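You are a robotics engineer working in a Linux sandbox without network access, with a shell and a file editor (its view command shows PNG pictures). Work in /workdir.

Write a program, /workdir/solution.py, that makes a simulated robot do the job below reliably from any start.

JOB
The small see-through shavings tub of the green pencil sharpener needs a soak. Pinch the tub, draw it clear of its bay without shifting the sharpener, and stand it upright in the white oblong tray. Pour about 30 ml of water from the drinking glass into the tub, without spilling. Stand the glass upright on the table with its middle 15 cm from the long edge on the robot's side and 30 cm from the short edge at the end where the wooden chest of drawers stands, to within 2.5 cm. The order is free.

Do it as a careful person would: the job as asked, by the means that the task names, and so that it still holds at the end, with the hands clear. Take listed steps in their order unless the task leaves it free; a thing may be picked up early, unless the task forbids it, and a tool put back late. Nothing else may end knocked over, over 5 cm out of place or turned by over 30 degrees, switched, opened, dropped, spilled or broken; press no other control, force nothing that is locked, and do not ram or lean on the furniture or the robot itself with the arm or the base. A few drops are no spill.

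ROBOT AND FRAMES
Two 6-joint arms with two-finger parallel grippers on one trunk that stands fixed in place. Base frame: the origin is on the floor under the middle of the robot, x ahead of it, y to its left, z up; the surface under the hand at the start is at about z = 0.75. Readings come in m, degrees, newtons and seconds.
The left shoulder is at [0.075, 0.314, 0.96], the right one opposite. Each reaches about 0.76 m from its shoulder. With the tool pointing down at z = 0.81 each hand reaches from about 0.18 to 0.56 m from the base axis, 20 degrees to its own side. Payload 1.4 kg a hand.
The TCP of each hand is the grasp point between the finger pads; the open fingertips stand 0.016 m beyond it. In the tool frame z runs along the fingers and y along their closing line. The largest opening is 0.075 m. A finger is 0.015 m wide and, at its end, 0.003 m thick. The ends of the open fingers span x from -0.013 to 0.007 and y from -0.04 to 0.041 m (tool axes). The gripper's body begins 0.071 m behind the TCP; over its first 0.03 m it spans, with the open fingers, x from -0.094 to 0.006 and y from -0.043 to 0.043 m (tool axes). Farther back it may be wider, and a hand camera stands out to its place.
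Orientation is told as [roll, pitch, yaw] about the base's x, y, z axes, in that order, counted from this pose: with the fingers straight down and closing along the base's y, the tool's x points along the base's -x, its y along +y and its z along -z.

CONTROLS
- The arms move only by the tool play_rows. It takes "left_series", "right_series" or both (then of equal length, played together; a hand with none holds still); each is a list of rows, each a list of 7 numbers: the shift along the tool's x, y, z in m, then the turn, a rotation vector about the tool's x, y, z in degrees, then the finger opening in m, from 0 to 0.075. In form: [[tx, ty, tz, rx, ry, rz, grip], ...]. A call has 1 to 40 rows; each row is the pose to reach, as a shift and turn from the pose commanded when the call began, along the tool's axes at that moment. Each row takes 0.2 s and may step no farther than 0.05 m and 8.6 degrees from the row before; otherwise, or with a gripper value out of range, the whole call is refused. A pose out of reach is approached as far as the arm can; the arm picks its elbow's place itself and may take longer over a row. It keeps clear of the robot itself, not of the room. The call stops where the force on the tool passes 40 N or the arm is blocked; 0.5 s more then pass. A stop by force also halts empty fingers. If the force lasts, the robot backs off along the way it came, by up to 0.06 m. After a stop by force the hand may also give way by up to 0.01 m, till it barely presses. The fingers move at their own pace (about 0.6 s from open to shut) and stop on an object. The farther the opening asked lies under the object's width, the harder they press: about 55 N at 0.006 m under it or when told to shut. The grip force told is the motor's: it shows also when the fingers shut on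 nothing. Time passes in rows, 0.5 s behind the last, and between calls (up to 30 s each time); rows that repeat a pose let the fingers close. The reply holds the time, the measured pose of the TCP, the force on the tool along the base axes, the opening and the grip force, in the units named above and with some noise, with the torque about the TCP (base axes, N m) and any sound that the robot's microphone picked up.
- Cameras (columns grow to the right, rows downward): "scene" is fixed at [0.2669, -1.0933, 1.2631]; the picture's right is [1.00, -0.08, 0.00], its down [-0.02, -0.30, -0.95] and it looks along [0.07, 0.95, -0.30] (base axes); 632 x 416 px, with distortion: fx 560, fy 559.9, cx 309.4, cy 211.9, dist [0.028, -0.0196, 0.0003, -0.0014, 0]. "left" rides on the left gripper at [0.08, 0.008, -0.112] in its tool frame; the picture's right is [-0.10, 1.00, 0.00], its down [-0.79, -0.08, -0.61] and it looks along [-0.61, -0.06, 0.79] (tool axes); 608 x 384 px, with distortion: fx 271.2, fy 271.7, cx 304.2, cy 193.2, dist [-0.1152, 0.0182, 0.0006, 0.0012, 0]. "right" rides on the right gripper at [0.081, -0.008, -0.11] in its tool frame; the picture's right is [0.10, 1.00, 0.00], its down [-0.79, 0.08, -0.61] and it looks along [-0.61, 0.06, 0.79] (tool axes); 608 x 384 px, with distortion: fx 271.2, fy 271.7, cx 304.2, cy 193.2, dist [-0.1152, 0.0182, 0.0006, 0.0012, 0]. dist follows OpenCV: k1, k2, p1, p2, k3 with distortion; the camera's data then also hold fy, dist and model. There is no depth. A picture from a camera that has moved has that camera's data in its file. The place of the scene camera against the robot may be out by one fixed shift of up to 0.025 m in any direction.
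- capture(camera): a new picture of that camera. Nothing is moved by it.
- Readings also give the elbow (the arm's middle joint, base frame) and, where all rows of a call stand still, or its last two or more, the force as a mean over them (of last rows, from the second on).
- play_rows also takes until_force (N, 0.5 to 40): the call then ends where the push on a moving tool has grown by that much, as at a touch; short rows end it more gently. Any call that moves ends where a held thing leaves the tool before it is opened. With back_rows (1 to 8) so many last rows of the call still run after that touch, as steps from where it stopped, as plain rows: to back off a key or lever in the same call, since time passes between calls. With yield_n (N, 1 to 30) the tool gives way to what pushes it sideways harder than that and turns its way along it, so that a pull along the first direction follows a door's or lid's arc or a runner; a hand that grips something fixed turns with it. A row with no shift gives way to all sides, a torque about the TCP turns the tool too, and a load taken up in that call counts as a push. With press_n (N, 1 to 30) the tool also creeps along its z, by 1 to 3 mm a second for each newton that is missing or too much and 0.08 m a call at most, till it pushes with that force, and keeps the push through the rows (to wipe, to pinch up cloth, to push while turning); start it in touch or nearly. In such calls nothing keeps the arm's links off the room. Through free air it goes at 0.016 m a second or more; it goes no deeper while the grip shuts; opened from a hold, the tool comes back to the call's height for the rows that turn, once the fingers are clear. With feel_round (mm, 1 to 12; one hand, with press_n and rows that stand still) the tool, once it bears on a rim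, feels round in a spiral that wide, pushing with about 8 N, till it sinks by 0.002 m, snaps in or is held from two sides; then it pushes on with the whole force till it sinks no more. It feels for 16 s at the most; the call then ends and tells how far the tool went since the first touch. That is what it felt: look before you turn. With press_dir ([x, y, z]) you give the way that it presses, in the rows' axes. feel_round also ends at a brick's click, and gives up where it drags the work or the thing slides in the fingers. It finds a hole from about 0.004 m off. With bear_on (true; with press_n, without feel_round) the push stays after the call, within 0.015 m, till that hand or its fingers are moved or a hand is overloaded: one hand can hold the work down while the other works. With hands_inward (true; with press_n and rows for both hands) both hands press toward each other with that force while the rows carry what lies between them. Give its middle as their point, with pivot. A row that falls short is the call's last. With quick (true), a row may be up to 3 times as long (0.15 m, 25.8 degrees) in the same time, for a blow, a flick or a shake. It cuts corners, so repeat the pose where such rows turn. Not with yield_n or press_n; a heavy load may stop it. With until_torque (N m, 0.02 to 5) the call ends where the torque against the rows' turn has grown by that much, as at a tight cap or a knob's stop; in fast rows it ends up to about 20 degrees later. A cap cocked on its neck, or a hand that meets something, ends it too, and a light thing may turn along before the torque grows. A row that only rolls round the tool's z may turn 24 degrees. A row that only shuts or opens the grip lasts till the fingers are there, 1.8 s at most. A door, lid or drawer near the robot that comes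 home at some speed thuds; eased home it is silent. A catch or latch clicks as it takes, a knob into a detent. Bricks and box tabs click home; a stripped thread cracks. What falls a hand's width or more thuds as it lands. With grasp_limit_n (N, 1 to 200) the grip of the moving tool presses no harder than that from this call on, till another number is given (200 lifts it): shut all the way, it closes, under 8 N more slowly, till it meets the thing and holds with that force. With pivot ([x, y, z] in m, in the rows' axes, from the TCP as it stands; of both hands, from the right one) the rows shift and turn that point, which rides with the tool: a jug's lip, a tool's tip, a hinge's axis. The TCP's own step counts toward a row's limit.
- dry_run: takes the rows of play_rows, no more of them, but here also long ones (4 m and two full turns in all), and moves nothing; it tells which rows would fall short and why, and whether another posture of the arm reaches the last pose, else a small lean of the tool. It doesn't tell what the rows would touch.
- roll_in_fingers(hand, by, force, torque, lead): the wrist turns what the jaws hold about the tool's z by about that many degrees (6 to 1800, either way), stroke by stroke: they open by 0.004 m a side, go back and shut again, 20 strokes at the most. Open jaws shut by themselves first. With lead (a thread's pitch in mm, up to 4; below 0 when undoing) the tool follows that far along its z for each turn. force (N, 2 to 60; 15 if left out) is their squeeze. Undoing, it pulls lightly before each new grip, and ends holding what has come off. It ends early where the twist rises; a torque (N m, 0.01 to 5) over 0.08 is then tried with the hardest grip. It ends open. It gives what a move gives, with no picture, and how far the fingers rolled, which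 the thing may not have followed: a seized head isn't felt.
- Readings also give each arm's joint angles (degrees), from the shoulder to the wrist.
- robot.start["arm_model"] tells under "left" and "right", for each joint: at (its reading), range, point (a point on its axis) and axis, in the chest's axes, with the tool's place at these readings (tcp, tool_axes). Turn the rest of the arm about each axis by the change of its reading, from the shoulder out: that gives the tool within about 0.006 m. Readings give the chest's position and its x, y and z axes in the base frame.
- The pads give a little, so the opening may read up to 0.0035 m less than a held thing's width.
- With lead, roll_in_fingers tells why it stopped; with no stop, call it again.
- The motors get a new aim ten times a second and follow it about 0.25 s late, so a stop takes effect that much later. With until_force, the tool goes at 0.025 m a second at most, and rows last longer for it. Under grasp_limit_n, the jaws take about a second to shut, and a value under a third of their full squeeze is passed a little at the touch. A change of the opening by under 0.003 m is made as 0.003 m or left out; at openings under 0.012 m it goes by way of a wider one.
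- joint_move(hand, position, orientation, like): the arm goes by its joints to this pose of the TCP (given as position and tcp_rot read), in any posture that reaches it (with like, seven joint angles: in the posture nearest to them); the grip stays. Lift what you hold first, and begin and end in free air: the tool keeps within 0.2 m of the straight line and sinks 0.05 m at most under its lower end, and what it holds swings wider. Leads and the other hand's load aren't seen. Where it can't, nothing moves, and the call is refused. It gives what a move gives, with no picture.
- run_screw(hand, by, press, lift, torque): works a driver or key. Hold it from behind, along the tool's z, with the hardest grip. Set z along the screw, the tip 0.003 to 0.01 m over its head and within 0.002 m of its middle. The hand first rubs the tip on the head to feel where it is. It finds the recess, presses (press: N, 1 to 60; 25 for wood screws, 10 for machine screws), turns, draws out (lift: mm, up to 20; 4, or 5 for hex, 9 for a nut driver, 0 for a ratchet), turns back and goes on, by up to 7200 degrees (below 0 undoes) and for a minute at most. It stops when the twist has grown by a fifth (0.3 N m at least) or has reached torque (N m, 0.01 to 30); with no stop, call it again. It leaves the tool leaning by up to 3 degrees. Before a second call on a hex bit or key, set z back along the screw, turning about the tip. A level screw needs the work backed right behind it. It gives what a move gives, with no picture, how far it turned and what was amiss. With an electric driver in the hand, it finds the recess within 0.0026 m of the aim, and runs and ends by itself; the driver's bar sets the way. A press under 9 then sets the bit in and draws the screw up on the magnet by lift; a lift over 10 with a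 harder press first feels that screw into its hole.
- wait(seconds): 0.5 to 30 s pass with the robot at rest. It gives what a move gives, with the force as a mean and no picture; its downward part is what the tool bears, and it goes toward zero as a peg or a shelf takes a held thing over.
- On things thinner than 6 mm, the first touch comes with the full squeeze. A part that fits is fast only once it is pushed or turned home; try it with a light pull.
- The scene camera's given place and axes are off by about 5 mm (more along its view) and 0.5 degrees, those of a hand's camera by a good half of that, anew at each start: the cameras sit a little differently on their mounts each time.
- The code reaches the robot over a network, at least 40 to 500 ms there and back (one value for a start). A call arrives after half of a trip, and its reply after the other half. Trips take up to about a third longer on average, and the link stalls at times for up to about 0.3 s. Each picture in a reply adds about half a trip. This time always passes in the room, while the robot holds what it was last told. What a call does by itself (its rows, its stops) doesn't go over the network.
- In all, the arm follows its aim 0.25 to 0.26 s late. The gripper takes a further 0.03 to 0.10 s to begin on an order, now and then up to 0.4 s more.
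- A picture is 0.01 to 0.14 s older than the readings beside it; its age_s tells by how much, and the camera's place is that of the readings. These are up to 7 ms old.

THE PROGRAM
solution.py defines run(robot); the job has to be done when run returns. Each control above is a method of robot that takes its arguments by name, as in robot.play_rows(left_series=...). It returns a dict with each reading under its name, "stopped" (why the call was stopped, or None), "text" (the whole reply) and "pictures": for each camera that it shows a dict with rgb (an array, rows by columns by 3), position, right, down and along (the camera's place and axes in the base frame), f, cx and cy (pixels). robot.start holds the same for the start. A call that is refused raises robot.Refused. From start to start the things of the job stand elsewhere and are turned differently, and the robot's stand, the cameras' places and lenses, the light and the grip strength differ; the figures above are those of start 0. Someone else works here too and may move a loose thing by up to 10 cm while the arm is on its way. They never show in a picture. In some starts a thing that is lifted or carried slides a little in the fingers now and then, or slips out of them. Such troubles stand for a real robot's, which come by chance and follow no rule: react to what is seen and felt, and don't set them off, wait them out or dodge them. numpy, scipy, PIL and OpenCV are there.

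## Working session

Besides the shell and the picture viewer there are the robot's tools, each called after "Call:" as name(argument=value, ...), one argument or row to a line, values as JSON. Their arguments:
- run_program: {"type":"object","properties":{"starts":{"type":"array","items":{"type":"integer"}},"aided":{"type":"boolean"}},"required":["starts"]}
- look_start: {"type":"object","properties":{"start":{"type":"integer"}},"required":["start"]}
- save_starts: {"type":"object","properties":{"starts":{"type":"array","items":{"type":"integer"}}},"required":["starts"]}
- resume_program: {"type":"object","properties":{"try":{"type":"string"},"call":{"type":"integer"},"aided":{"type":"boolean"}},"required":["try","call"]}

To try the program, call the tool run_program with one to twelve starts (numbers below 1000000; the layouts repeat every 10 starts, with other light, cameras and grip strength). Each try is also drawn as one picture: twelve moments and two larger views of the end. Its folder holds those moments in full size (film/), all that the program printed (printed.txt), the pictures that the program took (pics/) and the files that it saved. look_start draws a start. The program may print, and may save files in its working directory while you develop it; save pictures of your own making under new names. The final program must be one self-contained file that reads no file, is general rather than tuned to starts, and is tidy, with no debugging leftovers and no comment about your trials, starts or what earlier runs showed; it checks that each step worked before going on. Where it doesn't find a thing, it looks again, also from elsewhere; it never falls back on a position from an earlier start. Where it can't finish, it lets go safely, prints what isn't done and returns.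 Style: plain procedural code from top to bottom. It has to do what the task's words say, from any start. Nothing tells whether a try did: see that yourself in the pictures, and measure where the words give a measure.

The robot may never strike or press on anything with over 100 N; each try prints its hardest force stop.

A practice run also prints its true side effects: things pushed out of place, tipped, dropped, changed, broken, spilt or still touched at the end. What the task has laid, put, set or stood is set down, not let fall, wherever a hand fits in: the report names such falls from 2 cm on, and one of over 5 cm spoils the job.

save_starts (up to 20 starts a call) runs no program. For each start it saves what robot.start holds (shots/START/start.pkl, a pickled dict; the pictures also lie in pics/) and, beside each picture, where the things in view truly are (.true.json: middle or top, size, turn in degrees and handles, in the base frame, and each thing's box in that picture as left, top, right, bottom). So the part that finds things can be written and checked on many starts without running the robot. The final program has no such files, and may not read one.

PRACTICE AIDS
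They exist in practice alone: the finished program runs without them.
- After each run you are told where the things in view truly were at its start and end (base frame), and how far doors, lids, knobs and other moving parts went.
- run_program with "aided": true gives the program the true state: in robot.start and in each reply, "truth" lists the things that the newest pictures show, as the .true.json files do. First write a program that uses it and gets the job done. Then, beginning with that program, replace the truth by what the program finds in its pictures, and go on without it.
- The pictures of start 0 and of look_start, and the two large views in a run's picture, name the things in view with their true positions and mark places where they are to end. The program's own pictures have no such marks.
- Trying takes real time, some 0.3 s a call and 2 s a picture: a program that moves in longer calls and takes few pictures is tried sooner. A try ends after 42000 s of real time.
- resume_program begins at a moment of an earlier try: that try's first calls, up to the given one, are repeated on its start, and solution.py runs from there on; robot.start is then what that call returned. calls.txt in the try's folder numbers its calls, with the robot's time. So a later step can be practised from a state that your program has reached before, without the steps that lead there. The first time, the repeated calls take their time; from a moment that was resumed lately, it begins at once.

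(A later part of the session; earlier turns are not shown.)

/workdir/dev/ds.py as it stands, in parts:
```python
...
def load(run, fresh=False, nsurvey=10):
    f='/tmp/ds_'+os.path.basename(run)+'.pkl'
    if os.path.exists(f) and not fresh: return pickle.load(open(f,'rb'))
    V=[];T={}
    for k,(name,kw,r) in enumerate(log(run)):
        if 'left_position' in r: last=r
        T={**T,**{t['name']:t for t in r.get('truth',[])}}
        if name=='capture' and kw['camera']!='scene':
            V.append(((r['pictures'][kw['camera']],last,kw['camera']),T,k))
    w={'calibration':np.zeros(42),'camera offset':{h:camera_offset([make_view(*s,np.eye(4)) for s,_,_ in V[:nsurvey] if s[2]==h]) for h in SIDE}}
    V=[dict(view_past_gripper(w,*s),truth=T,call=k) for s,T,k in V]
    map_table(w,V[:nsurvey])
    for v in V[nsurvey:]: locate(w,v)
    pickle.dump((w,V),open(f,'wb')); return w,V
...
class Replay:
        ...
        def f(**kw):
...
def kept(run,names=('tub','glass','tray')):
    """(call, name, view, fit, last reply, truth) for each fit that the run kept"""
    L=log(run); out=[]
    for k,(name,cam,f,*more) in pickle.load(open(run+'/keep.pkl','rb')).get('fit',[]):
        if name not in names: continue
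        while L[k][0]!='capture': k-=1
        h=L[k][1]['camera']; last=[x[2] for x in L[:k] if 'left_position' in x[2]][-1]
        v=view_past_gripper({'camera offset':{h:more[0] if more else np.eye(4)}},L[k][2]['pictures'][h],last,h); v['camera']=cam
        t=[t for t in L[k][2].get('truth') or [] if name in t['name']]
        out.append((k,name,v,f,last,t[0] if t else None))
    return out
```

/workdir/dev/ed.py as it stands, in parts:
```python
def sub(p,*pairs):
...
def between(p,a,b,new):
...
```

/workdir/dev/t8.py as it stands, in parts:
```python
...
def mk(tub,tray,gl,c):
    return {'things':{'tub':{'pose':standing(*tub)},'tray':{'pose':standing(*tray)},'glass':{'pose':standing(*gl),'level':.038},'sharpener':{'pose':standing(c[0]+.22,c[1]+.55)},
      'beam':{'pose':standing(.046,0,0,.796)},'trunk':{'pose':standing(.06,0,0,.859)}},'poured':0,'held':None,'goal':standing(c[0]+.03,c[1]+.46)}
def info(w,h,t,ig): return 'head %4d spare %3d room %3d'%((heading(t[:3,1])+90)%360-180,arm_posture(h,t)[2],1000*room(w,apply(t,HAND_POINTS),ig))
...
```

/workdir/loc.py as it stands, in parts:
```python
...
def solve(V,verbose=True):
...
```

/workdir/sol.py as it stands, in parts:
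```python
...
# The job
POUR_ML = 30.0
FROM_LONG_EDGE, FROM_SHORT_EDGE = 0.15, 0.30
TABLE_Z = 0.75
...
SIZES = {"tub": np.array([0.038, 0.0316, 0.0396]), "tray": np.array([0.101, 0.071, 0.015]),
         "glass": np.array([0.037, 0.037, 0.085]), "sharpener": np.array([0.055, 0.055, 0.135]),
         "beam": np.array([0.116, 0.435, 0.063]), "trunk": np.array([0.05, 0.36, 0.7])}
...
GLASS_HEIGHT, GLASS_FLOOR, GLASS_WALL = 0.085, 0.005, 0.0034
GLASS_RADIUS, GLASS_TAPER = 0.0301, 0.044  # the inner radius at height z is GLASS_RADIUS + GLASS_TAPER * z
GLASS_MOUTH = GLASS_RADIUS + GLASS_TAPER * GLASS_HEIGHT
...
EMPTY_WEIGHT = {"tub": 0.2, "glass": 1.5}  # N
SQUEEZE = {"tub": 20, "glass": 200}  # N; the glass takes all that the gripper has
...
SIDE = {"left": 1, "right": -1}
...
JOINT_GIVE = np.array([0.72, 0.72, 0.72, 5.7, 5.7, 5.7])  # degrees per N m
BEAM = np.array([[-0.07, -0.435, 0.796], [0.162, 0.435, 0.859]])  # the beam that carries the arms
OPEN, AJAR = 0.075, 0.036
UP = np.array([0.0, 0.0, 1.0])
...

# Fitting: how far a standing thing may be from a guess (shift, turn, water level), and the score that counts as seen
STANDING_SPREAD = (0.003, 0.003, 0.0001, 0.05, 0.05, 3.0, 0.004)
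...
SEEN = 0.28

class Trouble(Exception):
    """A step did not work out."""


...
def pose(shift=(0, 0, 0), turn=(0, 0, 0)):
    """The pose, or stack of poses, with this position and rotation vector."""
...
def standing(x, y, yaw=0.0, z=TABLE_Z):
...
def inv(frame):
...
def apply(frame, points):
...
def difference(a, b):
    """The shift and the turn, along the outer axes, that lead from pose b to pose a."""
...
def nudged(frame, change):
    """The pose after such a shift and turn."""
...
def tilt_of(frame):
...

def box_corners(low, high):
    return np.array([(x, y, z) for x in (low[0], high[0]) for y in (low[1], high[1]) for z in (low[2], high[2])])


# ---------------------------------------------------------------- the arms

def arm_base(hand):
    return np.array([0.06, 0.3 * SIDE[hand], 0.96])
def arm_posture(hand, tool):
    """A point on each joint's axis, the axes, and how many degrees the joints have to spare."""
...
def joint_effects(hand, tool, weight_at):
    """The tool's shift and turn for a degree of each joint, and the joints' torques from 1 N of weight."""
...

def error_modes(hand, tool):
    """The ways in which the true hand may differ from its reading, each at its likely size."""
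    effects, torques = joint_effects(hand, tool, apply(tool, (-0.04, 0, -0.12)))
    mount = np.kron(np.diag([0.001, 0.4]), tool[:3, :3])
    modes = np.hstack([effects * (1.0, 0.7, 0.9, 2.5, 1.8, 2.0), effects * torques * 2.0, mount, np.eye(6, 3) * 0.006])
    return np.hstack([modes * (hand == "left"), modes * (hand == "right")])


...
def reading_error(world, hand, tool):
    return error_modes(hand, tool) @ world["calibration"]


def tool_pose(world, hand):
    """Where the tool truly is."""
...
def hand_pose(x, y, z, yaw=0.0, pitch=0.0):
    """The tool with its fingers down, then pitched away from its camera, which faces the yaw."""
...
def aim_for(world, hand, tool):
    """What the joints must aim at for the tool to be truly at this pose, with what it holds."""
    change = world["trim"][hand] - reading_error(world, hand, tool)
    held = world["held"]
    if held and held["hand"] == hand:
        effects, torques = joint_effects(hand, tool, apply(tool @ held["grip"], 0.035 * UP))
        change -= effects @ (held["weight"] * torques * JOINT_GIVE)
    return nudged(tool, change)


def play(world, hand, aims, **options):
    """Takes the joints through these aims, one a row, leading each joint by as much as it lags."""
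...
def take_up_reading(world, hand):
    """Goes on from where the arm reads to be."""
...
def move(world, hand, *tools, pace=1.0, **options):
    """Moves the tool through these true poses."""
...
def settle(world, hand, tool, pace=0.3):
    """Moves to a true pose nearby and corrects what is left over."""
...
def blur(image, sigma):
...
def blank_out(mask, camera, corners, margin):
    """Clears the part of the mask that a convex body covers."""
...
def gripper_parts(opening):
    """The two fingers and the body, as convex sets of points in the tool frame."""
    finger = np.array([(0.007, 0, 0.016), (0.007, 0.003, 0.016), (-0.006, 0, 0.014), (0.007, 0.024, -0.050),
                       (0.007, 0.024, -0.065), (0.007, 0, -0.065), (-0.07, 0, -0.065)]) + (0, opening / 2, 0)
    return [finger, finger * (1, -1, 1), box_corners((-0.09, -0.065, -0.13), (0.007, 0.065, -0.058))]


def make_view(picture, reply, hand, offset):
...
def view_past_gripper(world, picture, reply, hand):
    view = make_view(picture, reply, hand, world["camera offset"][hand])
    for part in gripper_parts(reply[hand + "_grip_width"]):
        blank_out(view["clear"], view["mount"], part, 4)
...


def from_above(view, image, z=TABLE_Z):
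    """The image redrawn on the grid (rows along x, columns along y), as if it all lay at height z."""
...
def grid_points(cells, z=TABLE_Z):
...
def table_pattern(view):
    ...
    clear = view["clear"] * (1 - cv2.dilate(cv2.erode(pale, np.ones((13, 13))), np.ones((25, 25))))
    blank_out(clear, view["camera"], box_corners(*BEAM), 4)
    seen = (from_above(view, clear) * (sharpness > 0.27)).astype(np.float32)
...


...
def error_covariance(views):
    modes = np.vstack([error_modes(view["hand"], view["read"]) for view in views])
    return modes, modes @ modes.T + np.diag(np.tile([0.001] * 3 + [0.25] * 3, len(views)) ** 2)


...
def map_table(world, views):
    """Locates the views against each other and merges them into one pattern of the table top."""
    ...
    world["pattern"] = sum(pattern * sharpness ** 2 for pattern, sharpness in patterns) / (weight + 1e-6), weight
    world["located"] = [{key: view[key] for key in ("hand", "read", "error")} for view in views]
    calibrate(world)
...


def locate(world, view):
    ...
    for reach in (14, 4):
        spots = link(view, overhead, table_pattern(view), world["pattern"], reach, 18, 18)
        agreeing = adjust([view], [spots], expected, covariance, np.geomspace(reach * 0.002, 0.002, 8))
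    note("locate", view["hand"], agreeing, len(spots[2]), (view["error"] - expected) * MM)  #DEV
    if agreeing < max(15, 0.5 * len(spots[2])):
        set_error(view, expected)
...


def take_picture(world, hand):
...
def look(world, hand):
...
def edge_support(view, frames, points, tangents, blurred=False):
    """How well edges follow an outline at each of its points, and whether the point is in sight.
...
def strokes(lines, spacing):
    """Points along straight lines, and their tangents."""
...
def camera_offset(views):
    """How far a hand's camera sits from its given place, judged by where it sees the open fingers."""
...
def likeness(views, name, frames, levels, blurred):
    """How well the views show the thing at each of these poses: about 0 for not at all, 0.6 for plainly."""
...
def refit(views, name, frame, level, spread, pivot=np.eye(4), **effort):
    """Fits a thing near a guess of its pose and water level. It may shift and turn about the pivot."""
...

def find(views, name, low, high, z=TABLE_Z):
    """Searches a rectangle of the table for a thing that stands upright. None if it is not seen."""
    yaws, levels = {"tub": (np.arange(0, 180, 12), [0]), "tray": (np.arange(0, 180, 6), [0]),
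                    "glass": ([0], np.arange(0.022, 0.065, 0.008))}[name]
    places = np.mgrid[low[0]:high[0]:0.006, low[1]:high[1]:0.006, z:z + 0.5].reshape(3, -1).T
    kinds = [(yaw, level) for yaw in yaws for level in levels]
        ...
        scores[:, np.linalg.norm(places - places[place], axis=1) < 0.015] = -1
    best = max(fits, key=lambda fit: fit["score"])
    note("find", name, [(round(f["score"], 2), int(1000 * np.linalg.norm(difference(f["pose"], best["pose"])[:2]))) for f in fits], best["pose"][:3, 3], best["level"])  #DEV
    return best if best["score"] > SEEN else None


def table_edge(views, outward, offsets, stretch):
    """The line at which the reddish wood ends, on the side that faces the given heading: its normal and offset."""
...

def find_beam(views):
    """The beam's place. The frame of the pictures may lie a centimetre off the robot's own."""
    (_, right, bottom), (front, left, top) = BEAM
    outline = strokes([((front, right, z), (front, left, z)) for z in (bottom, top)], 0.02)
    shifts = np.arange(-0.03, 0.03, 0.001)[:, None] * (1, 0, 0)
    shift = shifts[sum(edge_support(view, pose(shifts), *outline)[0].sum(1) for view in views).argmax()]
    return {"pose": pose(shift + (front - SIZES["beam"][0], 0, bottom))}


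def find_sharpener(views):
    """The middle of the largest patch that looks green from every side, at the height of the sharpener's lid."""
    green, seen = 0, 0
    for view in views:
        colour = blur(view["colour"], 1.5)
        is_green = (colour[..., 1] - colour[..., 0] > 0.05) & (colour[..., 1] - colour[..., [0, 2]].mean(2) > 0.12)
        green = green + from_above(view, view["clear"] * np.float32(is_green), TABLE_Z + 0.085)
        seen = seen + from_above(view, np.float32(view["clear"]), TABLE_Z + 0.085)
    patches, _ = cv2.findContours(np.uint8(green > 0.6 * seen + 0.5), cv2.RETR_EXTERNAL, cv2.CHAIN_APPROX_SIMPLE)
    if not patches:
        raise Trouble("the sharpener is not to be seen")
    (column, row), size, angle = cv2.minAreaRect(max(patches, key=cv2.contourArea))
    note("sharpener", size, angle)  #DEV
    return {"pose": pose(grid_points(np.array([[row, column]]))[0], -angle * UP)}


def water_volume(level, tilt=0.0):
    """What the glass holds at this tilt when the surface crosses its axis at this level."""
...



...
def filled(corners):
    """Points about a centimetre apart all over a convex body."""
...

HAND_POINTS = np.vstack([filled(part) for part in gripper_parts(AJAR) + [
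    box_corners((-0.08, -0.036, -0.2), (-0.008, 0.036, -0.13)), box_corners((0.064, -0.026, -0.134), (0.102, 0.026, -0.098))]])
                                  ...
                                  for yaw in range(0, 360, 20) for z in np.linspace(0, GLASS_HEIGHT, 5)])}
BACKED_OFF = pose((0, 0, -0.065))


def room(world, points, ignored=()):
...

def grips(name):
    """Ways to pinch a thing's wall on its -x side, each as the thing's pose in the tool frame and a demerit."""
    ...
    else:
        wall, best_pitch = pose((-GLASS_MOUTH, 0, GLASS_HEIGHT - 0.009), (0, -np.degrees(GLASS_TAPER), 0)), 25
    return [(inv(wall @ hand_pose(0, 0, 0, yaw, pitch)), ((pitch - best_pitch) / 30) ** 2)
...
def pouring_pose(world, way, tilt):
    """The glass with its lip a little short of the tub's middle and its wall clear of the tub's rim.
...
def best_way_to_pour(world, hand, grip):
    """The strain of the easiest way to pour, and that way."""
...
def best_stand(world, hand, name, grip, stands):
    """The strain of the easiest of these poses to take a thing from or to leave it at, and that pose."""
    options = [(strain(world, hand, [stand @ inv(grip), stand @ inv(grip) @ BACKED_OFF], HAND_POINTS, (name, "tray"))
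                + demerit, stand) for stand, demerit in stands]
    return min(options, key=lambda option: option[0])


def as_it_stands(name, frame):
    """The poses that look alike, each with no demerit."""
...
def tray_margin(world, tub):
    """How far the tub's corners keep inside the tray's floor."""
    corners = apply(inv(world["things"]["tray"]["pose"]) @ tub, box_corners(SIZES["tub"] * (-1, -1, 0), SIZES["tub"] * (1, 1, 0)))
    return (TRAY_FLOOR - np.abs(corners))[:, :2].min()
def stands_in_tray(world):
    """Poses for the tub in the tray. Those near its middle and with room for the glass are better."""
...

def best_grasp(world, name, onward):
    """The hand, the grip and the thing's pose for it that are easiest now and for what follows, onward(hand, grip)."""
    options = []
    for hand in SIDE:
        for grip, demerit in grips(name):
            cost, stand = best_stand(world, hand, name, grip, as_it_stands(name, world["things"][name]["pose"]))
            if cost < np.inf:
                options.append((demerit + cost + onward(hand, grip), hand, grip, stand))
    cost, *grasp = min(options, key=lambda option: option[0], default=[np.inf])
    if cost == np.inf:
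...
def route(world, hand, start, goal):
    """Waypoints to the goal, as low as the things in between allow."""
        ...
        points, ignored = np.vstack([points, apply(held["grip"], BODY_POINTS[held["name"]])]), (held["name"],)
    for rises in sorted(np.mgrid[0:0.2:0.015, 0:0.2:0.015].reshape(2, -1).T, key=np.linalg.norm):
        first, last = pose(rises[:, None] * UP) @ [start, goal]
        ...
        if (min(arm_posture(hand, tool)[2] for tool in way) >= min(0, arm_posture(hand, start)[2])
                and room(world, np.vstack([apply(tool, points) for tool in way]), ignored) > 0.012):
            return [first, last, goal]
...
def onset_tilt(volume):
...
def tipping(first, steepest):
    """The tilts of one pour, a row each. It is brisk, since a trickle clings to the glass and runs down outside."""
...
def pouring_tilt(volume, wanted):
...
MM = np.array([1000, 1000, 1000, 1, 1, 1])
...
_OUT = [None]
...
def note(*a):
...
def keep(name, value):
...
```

```bash
cd /workdir/dev; python3 - <<'E'
from ed import *
sub('a_head.py',
('''BEAM = np.array([[-0.07, -0.435, 0.796], [0.162, 0.435, 0.859]])  # the beam that carries the arms
''','''HAND_WEIGHT, HAND_CENTRE = 10.0, np.array([-0.04, 0.0, -0.12])
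BEAM_PLACE, TRUNK_PLACE = np.array([0.046, 0.0, 0.796]), np.array([0.06, 0.0, 0.859])  # the stand of the arms
'''),
('"sharpener": np.array([0.055, 0.055, 0.135])','"sharpener": np.array([0.052, 0.052, 0.135])'),
('''def box_corners(low, high):
    return np.array([(x, y, z) for x in (low[0], high[0]) for y in (low[1], high[1]) for z in (low[2], high[2])])
''','''def box_corners(low, high):
    return np.array([(x, y, z) for x in (low[0], high[0]) for y in (low[1], high[1]) for z in (low[2], high[2])])


def corners_of(name):
    return box_corners(SIZES[name] * (-1, -1, 0), SIZES[name])
'''),
('''def error_modes(hand, tool):
    """The ways in which the true hand may differ from its reading, each at its likely size."""
    effects, torques = joint_effects(hand, tool, apply(tool, (-0.04, 0, -0.12)))
''','''def load_of(world, hand):
    """The weight of what the hand holds, and where that acts in the tool frame."""
    held = world["held"]
    return (held["weight"], apply(held["grip"], 0.035 * UP)) if held and held["hand"] == hand else (0.0, np.zeros(3))


def error_modes(hand, tool, load):
    """The ways in which the true hand may differ from its reading, each at its likely size."""
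    weight = HAND_WEIGHT + load[0]
    effects, torques = joint_effects(hand, tool, apply(tool, (HAND_WEIGHT * HAND_CENTRE + load[0] * load[1]) / weight))
'''),
('effects * torques * 2.0, mount','effects * torques * weight * 0.2, mount'),
('error_modes(hand, tool) @ world["calibration"]','error_modes(hand, tool, load_of(world, hand)) @ world["calibration"]'),
('''    change = world["trim"][hand] - reading_error(world, hand, tool)
    held = world["held"]
    if held and held["hand"] == hand:
        effects, torques = joint_effects(hand, tool, apply(tool @ held["grip"], 0.035 * UP))
        change -= effects @ (held["weight"] * torques * JOINT_GIVE)
    return nudged(tool, change)
''','''    weight, centre = load_of(world, hand)
    effects, torques = joint_effects(hand, tool, apply(tool, centre))
    return nudged(tool, world["trim"][hand] - reading_error(world, hand, tool) - effects @ (weight * torques * JOINT_GIVE))
'''))
between('a_head.py','# Fitting: how far','\n\nclass Trouble','''# Fitting: how far a thing may be from a guess (shift, turn, water level)
STANDING_SPREAD = (0.003, 0.003, 0.0001, 0.05, 0.05, 3.0, 0.004)
LEANING_SPREAD = (0.003, 0.003, 0.003, 4.0, 4.0, 3.0, 0.004)
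HELD_SPREAD = (0.0015, 0.0008, 0.0015, 0.8, 0.8, 0.8, 0.002)
SLID_SPREAD = (0.006, 0.0015, 0.006, 1.5, 4.0, 1.5, 0.003)
# The scores from which a thing counts as seen: where it was expected, in a search of many views and in one of a single view
STILL_THERE, FOUND, FOUND_AT_A_GLANCE = 0.2, 0.26, 0.38
''')
sub('b_locate.py',
('box_corners(*BEAM), 4)','BEAM_PLACE + corners_of("beam"), 4)'),
('error_modes(view["hand"], view["read"])','error_modes(view["hand"], view["read"], view["load"])'),
('("hand", "read", "error")','("hand", "read", "load", "error")'),
('''    view = make_view(picture, reply, hand, world["camera offset"][hand])
''','''    view = dict(make_view(picture, reply, hand, world["camera offset"][hand]), load=load_of(world, hand))
'''),
('reach, 18, 18)','reach, 16, 14)'),('max(15, 0.5 * len(spots[2]))','max(10, 0.6 * len(spots[2]))'),
('box_corners((-0.09, -0.065, -0.13), (0.007, 0.065, -0.058))]','box_corners((-0.094, -0.05, -0.13), (0.007, 0.05, -0.06))]'))
between('d_things.py','def find_beam','def water_volume','''def find_beam(views):
    """The beam's place. The frame of the pictures may lie a centimetre off the robot's own."""
    front, end, top = SIZES["beam"]
    outline = strokes([((front, -end, z), (front, end, z)) for z in (0, top)], 0.02)
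    frames = pose(BEAM_PLACE + np.arange(-0.03, 0.03, 0.001)[:, None] * (1, 0, 0))
    return {"pose": frames[sum(edge_support(view, frames, *outline)[0].sum(1) for view in views).argmax()]}


def find_sharpener(views):
    """The place that looks green from every side, at the height of the sharpener's foot as at that of its lid."""
    greens = []
    for view in views:
        red, green, blue = np.moveaxis(blur(view["colour"], 1.5), -1, 0)
        greens.append(np.float32((green > red + 0.03) & (green > (red + blue) / 2 + 0.08)) * view["clear"])
    shares = [sum(from_above(view, green, z) for view, green in zip(views, greens))
              / (0.5 + sum(from_above(view, np.float32(view["clear"]), z) for view in views))
              for z in TABLE_Z + np.array([0.01, 0.05, 0.09])]
    _, best, _, cell = cv2.minMaxLoc(cv2.blur(np.min(shares, axis=0), (95, 95)))
    note("sharpener", best)  #DEV
    if best < 0.1:
        raise Trouble("the sharpener is not to be seen")
    return {"pose": pose(grid_points(np.array([cell[::-1]]))[0])}


''')
sub('d_things.py',('''    return best if best["score"] > SEEN else None''','''    return best if best["score"] > (FOUND if len(views) > 1 else FOUND_AT_A_GLANCE) else None'''),
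('''def find(views, name, low, high, z=TABLE_Z):
    """Searches a rectangle of the table for a thing that stands upright. None if it is not seen."""''','''def find(views, name, low, high):
    """Searches a rectangle of the table for a thing that stands about upright. None if it is not seen."""'''),
('z:z + 0.5].reshape','TABLE_Z:1].reshape'),
('''    best = max(fits, key=lambda fit: fit["score"])
''','''    best = max(fits, key=lambda fit: fit["score"])
    if name == "tub" and len(views) > 1:
        leaning = max((refit(views, name, fit["pose"], 0, LEANING_SPREAD) for fit in fits), key=lambda fit: fit["score"])
        best = leaning if leaning["score"] > best["score"] + 0.03 else best
'''),
('best["pose"][:3, 3], best["level"])  #DEV','best["pose"][:3, 3], best["level"], best["score"], tilt_of(best["pose"]))  #DEV'))

between('e_plan.py','HAND_POINTS =','def grips(','''GRIPPER_POINTS = np.vstack([filled(part) for part in gripper_parts(AJAR) + [box_corners((-0.08, -0.036, -0.2), (-0.008, 0.036, -0.13))]])
HAND_POINTS = np.vstack([GRIPPER_POINTS, filled(box_corners((0.064, -0.026, -0.134), (0.102, 0.026, -0.098)))])  # with the camera
BODY_POINTS = {"tub": filled(corners_of("tub")),
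               "glass": np.array([apply(standing(0, 0, yaw, z), (GLASS_RADIUS + GLASS_TAPER * z + GLASS_WALL, 0, 0))
                                  for yaw in range(0, 360, 20) for z in np.linspace(0, GLASS_HEIGHT, 5)])}
BACKED_OFF = pose((0, 0, -0.065))


def gap_to(name, frame, points):
    half = SIZES[name] * (1, 1, 0.5)
    return np.linalg.norm((np.abs(apply(inv(frame), points) - half * UP) - half).clip(0), axis=1).min()


def room(world, points, ignored=()):
    """How far these points keep from the things on the table and from the robot's stand."""
    return min(gap_to(name, thing["pose"], points) for name, thing in world["things"].items() if name not in ignored)


def room_for_hand(world, hand, tools, points, ignored):
    """The same for points that ride with the tool. The robot itself keeps the gripper, as it reads, well off its beam."""
    gaps = [room(world, np.vstack([apply(tool, points) for tool in tools]), ignored)]
    for tool in tools:
        if tool[0, 3] < 0.33 and tool[2, 3] < 0.95:
            read = nudged(tool, -reading_error(world, hand, tool))
            gaps.append(gap_to("beam", pose(BEAM_PLACE), apply(read, GRIPPER_POINTS)) - 0.016)
    return min(gaps)


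def strain(world, hand, tools, points, ignored):
    """How awkward these poses are, for the joints and for the points that ride with the tool. Infinite if impossible."""
    spare = min(arm_posture(hand, tool)[2] for tool in tools)
    gap = room_for_hand(world, hand, tools, points, ignored) - 0.003 if spare > 1 else 0
    return 10 / spare + 0.01 / gap if gap > 0 else np.inf


''')
sub('e_plan.py',('''room(world, np.vstack([apply(tool, points) for tool in way]), ignored) > 0.012):''','''room_for_hand(world, hand, way, points, ignored) >= needed):'''),
('''    for rises in sorted(''','''    needed = np.clip(room_for_hand(world, hand, [goal], points, ignored) - 0.001, 0.004, 0.012)
    for rises in sorted('''),
('box_corners(SIZES["tub"] * (-1, -1, 0), SIZES["tub"] * (1, 1, 0)))','corners_of("tub"))'),
('pose((-GLASS_MOUTH, 0, GLASS_HEIGHT - 0.009)','pose((-GLASS_MOUTH - 0.0005, 0, GLASS_HEIGHT - 0.009)'),
('''    options = [(strain(world, hand, [stand @ inv(grip), stand @ inv(grip) @ BACKED_OFF], HAND_POINTS, (name, "tray"))
                + demerit, stand) for stand, demerit in stands]
    return min(options, key=lambda option: option[0])
''','''    options = []
    for stand, demerit in stands:
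        tool = stand @ inv(grip)
        tools = [tool, tool @ BACKED_OFF, pose(0.025 * UP) @ tool]
        options.append((demerit + strain(world, hand, tools, HAND_POINTS, (name, "tray")), stand))
    return min(options, key=lambda option: option[0], default=(np.inf, None))
'''),
('''def best_grasp(''','''def stands_on_the_way(world):
    """Free places along the table's edge where the glass can change hands. Those near its goal are better."""
    glasses = [world["goal"] @ pose((x, y, 0)) for x in (-0.06, 0, 0.06) for y in np.arange(-0.3, 0.15, 0.05)]
    return [(stand, 20 * np.linalg.norm(difference(glass, world["goal"])[:2])) for glass in glasses
            if room(world, apply(glass, BODY_POINTS["glass"]), ("glass",)) > 0.02 for stand, _ in as_it_stands("glass", glass)]


def best_grasp('''))
E
cd ..; cat > src/f_job.py <<'E'


# ---------------------------------------------------------------- looking round

def travel(world, hand, goal):
    world["trim"][hand] = np.zeros(6)
    move(world, hand, *route(world, hand, tool_pose(world, hand), goal), pace=0.6 if world["held"] else 1.0)


def park(world, hand):
    travel(world, hand, hand_pose(0.27, 0.37 * SIDE[hand], 0.97, 10 * SIDE[hand], 10))


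def survey(world, attempt):
    """Looks the table over with both hands, from other places at each attempt."""
    views, change = [], (0, 1, -1)[attempt % 3]
    for hand in SIDE:
        park(world, hand)
    for hand, side in SIDE.items():
        shots, world["opening"][hand] = [], OPEN
        for x, y, z, yaw, pitch in ((0.39, 0.27, 0.95, 85, 0), (0.27, 0.22, 0.96, 0, 5), (0.40, 0.34, 0.95, -80, 0),
                                    (0.38, 0.08, 0.94, -100, 0), (0.30, 0.10, 0.96, -20, 15)):
            move(world, hand, hand_pose(x, (y - 0.03 * change) * side, z, (yaw - 10 * change) * side, pitch))
            shots.append(take_picture(world, hand))
        park(world, hand)
        world["camera offset"][hand] = camera_offset([make_view(*shot, np.eye(4)) for shot in shots])
        views += [view_past_gripper(world, *shot) for shot in shots]
    map_table(world, views)
    return views


def find_things(world, views):
    """Finds the glass's goal and all that matters on the table."""
    front_normal, front = table_edge(views, 180, (-0.42, -0.08), (-0.35, 0.6))
    end_normal, end = table_edge(views, 90, (0.25, 0.65), (front - 0.33, front - 0.02))
    world["goal"] = standing(*np.linalg.solve([front_normal, end_normal], [front - FROM_LONG_EDGE, end - FROM_SHORT_EDGE]))
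    things = world["things"]
    things["beam"], things["sharpener"] = find_beam(views), find_sharpener(views)
    note("goal", world["goal"][:2, 3], "sharpener", things["sharpener"]["pose"][:2, 3] - world["goal"][:2, 3] - (0.19, 0.09))  #DEV
    for name in ("tray", "glass", "tub"):
        found = find(views, name, (0.02 - front, -0.55), (0.38 - front, end))
        if not found:
            raise Trouble(f"the {name} is not to be seen")
        things[name] = found


def look_again(world, view, name, search=True):
    """Updates the pose of a standing thing from a close view. Tells whether it is about where it was thought to be."""
    thing = world["things"][name]
    found = refit([view], name, thing["pose"], thing["level"], STANDING_SPREAD)
    note("again", name, found["score"], (difference(found["pose"], thing["pose"]) * MM).round(1), found["level"])  #DEV
    if search and found["score"] < FOUND_AT_A_GLANCE:
        found = find([view], name, thing["pose"][:2, 3] - 0.12, thing["pose"][:2, 3] + 0.12) or found
    if found["score"] < (FOUND if search else STILL_THERE):
        raise Trouble(f"the {name} is not where it should be")
    change = difference(found["pose"], thing["pose"])
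    thing.update(found)
    keep("fit", (name, view["camera"], found, world["camera offset"][view["hand"]]))  #DEV
    return np.linalg.norm(change[:3]) < 0.01 and abs(change[5]) < 12


def check_hold(world):
    """Looks how the held thing lies in the fingers now, and how full it is. Gives the view of what lies around it."""
    held = world["held"]
    name = held["name"]
    view = look(world, held["hand"])
    tool = nudged(view["read"], view["error"])
    expected, levels = tool @ held["grip"], held["level"] + np.arange(-0.015, 0.015, 0.001)
    level = levels[likeness([view], name, np.array([expected] * len(levels)), levels, False).argmax()]
    firm, slid = (refit([view], name, expected, level, spread, inv(held["grip"])) for spread in (HELD_SPREAD, SLID_SPREAD))
    found = slid if slid["score"] > firm["score"] + 0.02 else firm
    note("hold", name, [round(f["score"], 2) for f in (firm, slid)], (difference(inv(tool) @ found["pose"] @ inv(held["grip"]), np.eye(4)) * MM).round(1), "tilt", round(tilt_of(found["pose"]), 1), "ml", round(water_volume(found["level"], tilt_of(found["pose"])), 1))  #DEV
    keep("fit", (name, view["camera"], found, world["camera offset"][view["hand"]]))  #DEV
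    if found["score"] < FOUND:
        raise Trouble(f"the {name} does not lie in the fingers as it should")
    held["grip"], held["level"] = inv(tool) @ found["pose"], found["level"]
    blank_out(view["clear"], view["camera"], apply(found["pose"], BODY_POINTS[name]), 3)
    del view["edges"]
    return view


# ---------------------------------------------------------------- handling things

def set_fingers(world, hand, opening, **options):
    world["opening"][hand] = opening
    play(world, hand, [world["aim"][hand]] * 4, **options)


def pinching(world, hand):
    return 0.0008 < world["reply"][hand + "_grip_width"] < 0.012


def pick_up(world, name, onward):
    """Pinches a thing by its wall and draws it up and clear of whatever is close by."""
    thing = world["things"][name]
    hand, grip, stand = best_grasp(world, name, onward)
    for _ in range(4):
        thing["pose"], world["opening"][hand] = stand, AJAR
        travel(world, hand, stand @ inv(grip) @ BACKED_OFF)
        if look_again(world, look(world, hand), name):
            break
        before, (hand, grip, stand) = hand, best_grasp(world, name, onward)
        if hand != before:
            park(world, before)
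    else:
        raise Trouble(f"the {name} does not stay in one place")
    settle(world, hand, thing["pose"] @ inv(grip) @ pose((0, 0, -0.04)))
    move(world, hand, thing["pose"] @ inv(grip), pace=0.3)
    if not look_again(world, look(world, hand), name):
        raise Trouble(f"the {name} has moved")
    tool = thing["pose"] @ inv(grip)
    settle(world, hand, tool)
    set_fingers(world, hand, 0.0, grasp_limit_n=SQUEEZE[name])
    note("width", world["reply"][hand + "_grip_width"])  #DEV
    if not pinching(world, hand):
        raise Trouble(f"the fingers missed the wall of the {name}")
    water = water_volume(thing["level"]) if name == "glass" else world["poured"]
    world["held"] = {"name": name, "hand": hand, "grip": inv(tool_pose(world, hand)) @ thing["pose"],
                     "level": thing["level"], "weight": EMPTY_WEIGHT[name] + 0.0098 * water}
    points = apply(tool, np.vstack([HAND_POINTS, apply(grip, BODY_POINTS[name])]))
    draws = [np.zeros(3)] + [apply(pose(turn=yaw * UP), (0.025, 0, 0)) for yaw in range(0, 360, 30)]
    draw = max(draws, key=lambda shift: min(0.03, room(world, points + shift + 0.02 * UP, (name, "tray"))))
    move(world, hand, pose(draw / 2 + 0.008 * UP) @ tool, pose(draw + 0.03 * UP) @ tool, pace=0.3)
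    check_hold(world)


def carry_over(world, stands):
    """Carries the held thing to just above the best of these poses, and gives that pose."""
    held = world["held"]
    cost, stand = best_stand(world, held["hand"], held["name"], held["grip"], stands)
    if cost == np.inf:
        raise Trouble(f"the place for the {held['name']} is out of reach")
    travel(world, held["hand"], pose(0.025 * UP) @ stand @ inv(held["grip"]))
    return stand


def set_down(world, stand):
    """Lowers the held thing till it stands, lets go and backs off."""
    held = world["held"]
    hand, tool = held["hand"], stand @ inv(held["grip"])
    settle(world, hand, pose(0.008 * UP) @ tool)
    move(world, hand, pose(-0.003 * UP) @ tool, pace=0.1)
    held["weight"] = 0.0
    move(world, hand, pose(-0.003 * UP) @ tool, pace=0.1)
    world["things"][held["name"]].update(pose=stand, level=held["level"])
    world["held"] = None
    set_fingers(world, hand, AJAR)
    move(world, hand, tool @ BACKED_OFF, pace=0.4)


def let_go(world):
    """Stands what is held back where it was taken from, and frees the hands."""
    held = world["held"]
    if held and pinching(world, held["hand"]):
        set_down(world, carry_over(world, as_it_stands(held["name"], world["things"][held["name"]]["pose"])))
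    elif held:
        x, y, _ = (tool_pose(world, held["hand"]) @ held["grip"])[:3, 3]
        world["things"][held["name"]]["pose"], world["held"] = standing(x, y), None
    for hand in SIDE:
        if world["opening"][hand] < AJAR:
            set_fingers(world, hand, AJAR)
        park(world, hand)


# ---------------------------------------------------------------- the job

def tub_in_tray(world):
    tub = world["things"].get("tub")
    return bool(tub) and tray_margin(world, tub["pose"]) > -0.004 and tilt_of(tub["pose"]) < 4


def poured_enough(world):
    return world["poured"] > POUR_ML - POUR_SLACK


def glass_at_goal(world):
    glass = world["things"].get("glass")
    return bool(glass) and not world["held"] and np.linalg.norm(difference(glass["pose"], world["goal"])[:2]) < 0.012


def move_tub(world):
    pick_up(world, "tub", lambda hand, grip: best_stand(world, hand, "tub", grip, stands_in_tray(world))[0])
    hand, tray = world["held"]["hand"], world["things"]["tray"]
    for _ in range(4):
        stand = inv(tray["pose"]) @ carry_over(world, stands_in_tray(world))
        if look_again(world, check_hold(world), "tray"):
            break
    else:
        raise Trouble("the tray does not stay in one place")
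    set_down(world, tray["pose"] @ stand)
    look_again(world, look(world, hand), "tub", search=False)
    park(world, hand)
    if not tub_in_tray(world):
        raise Trouble("the tub does not stand well in the tray")


def strain_at_goal(world, hand, grip):
    """Finite also where the goal is out of reach, since the glass can change hands."""
    return min(CHANGE_OF_HANDS, best_stand(world, hand, "glass", grip, as_it_stands("glass", world["goal"]))[0])


def measure_water(world):
    """What is in the glass, held upright. What has left it since the first pour began is in the tub."""
    check_hold(world)
    volume = water_volume(world["held"]["level"])
    world["held"]["weight"] = EMPTY_WEIGHT["glass"] + 0.0098 * volume
    world["poured"] = world.setdefault("full", volume) - volume
    note("poured", world["poured"])  #DEV
    return volume


def pour(world):
    """Tips the glass over the tub as far as the wanted amount needs, measures, and tops up if that fell short."""
    pick_up(world, "glass", lambda hand, grip: best_way_to_pour(world, hand, grip)[0] + strain_at_goal(world, hand, grip))
    held, steeper = world["held"], 0.0
    hand = held["hand"]
    cost, way = best_way_to_pour(world, hand, held["grip"])
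    if cost == np.inf:
        raise Trouble("the glass cannot be tipped over the tub")

    def tool_at(tilt, rise=0.0):
        return pose(rise * UP) @ pouring_pose(world, way, tilt) @ inv(held["grip"])

    travel(world, hand, tool_at(0))
    volume = measure_water(world)
    for _ in range(4):
        if poured_enough(world):
            break
        ready, steepest = onset_tilt(volume) - 8, pouring_tilt(volume, POUR_ML - world["poured"])
        move(world, hand, *[tool_at(part * ready, part * 0.012) for part in (0.25, 0.5, 0.75, 1)], pace=0.6)
        look_again(world, check_hold(world), "tub", search=False)
        settle(world, hand, tool_at(ready))
        note("pour", round(cost, 2), way, "V", volume, "ready", ready, "steepest", steepest + steeper, "now", tilt_of(tool_pose(world, hand) @ held["grip"]))  #DEV
        tilts = np.concatenate([tipping(ready, steepest + steeper), np.linspace(ready, 0, 14)[1:], [0]])
        play(world, hand, [aim_for(world, hand, tool_at(tilt)) for tilt in tilts])
        before, volume = volume, measure_water(world)
        steeper += np.clip(steepest - pouring_tilt(before, max(1.0, before - volume)), -3, 3)
    if not poured_enough(world):
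        raise Trouble("too little water has come out")


def place_glass(world):
    if not world["held"]:
        pick_up(world, "glass", lambda hand, grip: strain_at_goal(world, hand, grip))
    hand = world["held"]["hand"]
    in_reach = strain_at_goal(world, hand, world["held"]["grip"]) < CHANGE_OF_HANDS
    stand = carry_over(world, as_it_stands("glass", world["goal"]) if in_reach else stands_on_the_way(world))
    check_hold(world)
    set_down(world, stand)
    look_again(world, look(world, hand), "glass")
    park(world, hand)
    if not glass_at_goal(world):
        raise Trouble("the glass does not stand at its place yet")


def new_world(robot):
    world = {"robot": robot, "reply": robot.start, "calibration": np.zeros(42), "held": None, "poured": 0.0,
             "things": {"trunk": {"pose": pose(TRUNK_PLACE)}}, "opening": dict.fromkeys(SIDE, OPEN),
             "camera offset": {}, "aim": {}, "command": {}, "lead": {}, "trim": {}}
    for hand in SIDE:
        take_up_reading(world, hand)
    return world


STEPS = (("standing the tub in the tray", move_tub, tub_in_tray),
         ("pouring the water", pour, poured_enough),
         ("standing the glass at its place", place_glass, glass_at_goal))


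def run(robot):
    world = new_world(robot)
    for attempt in range(6):
        try:
            find_things(world, survey(world, attempt))
            for _, step, done in STEPS:
                if not done(world):
                    step(world)
            print(f"Done, with {world['poured']:.0f} ml in the tub.")
            return
        except (Trouble, robot.Refused) as trouble:
            print(f"Trouble: {trouble}.")
            note("TROUBLE", trouble)  #DEV
        try:
            let_go(world)
        except (Trouble, robot.Refused) as trouble:
            print(f"Trouble in letting go: {trouble}.")
            if world["held"]:
                break
    print("Not done:", ", ".join(name for name, _, done in STEPS if not done(world)) or "a last check", end=".\n")
E
cd dev; python3 - <<'E'
from ed import *
sub('a_head.py',('POUR_ML = 30.0\n','POUR_ML, POUR_SLACK = 30.0, 3.5\n'))
sub('e_plan.py',('BACKED_OFF = pose((0, 0, -0.065))\n','BACKED_OFF = pose((0, 0, -0.065))\nCHANGE_OF_HANDS = 8.0  # counts as so much strain\n'))
s=open('ds.py').read().replace("w={'calibration':np.zeros(42),","w={'held':None,'calibration':np.zeros(42),").replace("view_past_gripper({'camera offset'","view_past_gripper({'held':None,'camera offset'"); open('ds.py','w').write(s)
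s=open('t8.py').read().replace("'poured':0,","'poured':0,'calibration':np.zeros(42),"); open('t8.py','w').write(s)
E
../build.sh; python3 t8.py | grep -A4 -E 'layout (2|9)'; cat > t16.py <<'E'
from ds import *
import sol
for run in sys.argv[1:]:
    w,V=load(run,True); os.remove('/tmp/ds_'+os.path.basename(run)+'.pkl'); T=V[0]['truth']|V[9]['truth']; e=T['front table edge']['top']; b=find_beam(V[:10])['pose'][0,3]-.046
    sol._OUT[0]=sys.stdout; print(run[-8:],find_sharpener(V[:10])['pose'][:2,3]-[e[0]+.22+b,e[1]+.55]); sol._OUT[0]=None
E
(python3 t16.py ../runs/007_start{0,1,2,4} | paste - - & python3 t16.py ../runs/007_start{7,9,15,16} | paste - -; wait)
```

```text
layout 2
[-1] grasp tub 1.5902 left pitch 15 yaw -41
   tub head   49 spare  22 room  19 | head  -90 spare  53 room  68 [0. 0.]
[-1] grasp glass 2.3993 left pitch 25 yaw 160
   glass head -110 spare  48 room  40 | pour (240, -25) ['head  -55 spare  44 room  74', 'head  -82 spare  21 room  43'] | head  -90 spare  32 room  51 2.2
--
layout 9
[-1] grasp tub 3.5281 right pitch 15 yaw 4
   tub head   94 spare  25 room  38 | head  -59 spare  20 room  10 [0.02 0.  ]
[-1] grasp glass 3.7839 right pitch 6 yaw -150
   glass head  -60 spare  37 room  75 | pour (270, -25) ['head  -25 spare  32 room  20', 'head  -52 spare   8 room  20'] | head   90 spare  31 room  39 2.0
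[-1] sharpener 0.5515	7_start0 [-0.003 -0.003]
[-1] sharpener 0.587	7_start1 [-0.005 -0.005]
[-1] sharpener 0.4909	7_start2 [0. 0.]
[-1] sharpener 0.605	7_start4 [-0.005 -0.003]
[-1] sharpener 0.5657	7_start7 [-0.005  0.005]
[-1] sharpener 0.4446	7_start9 [-0.003 -0.001]
[-1] sharpener 0.4957	_start15 [-0.001  0.002]
[-1] sharpener 0.5769	_start16 [-0.005  0.008]
```

```bash
cd /workdir && cat build.sh && wc -l src/*.py && ls runs | tail -20
```

```text
#!/bin/bash
cd /workdir
cat src/*.py dev/rec.py > sol.py
if [ "$1" == final ]; then cat src/*.py | grep -v '#DEV' > solution.py
else cat src/*.py $1 dev/rec.py > solution.py; fi
python3 -m py_compile solution.py
  254 src/a_head.py
  211 src/b_locate.py
   71 src/c_fit.py
  151 src/d_things.py
  171 src/e_plan.py
  289 src/f_job.py
 1147 total
003_start3
003_start5
004_start0
005_start0
006_start0
007_start0
007_start1
007_start15
007_start16
007_start2
007_start4
007_start7
007_start9
008_start0
009_start0
009_start1
009_start2
009_start3
009_start9
010_start8
```

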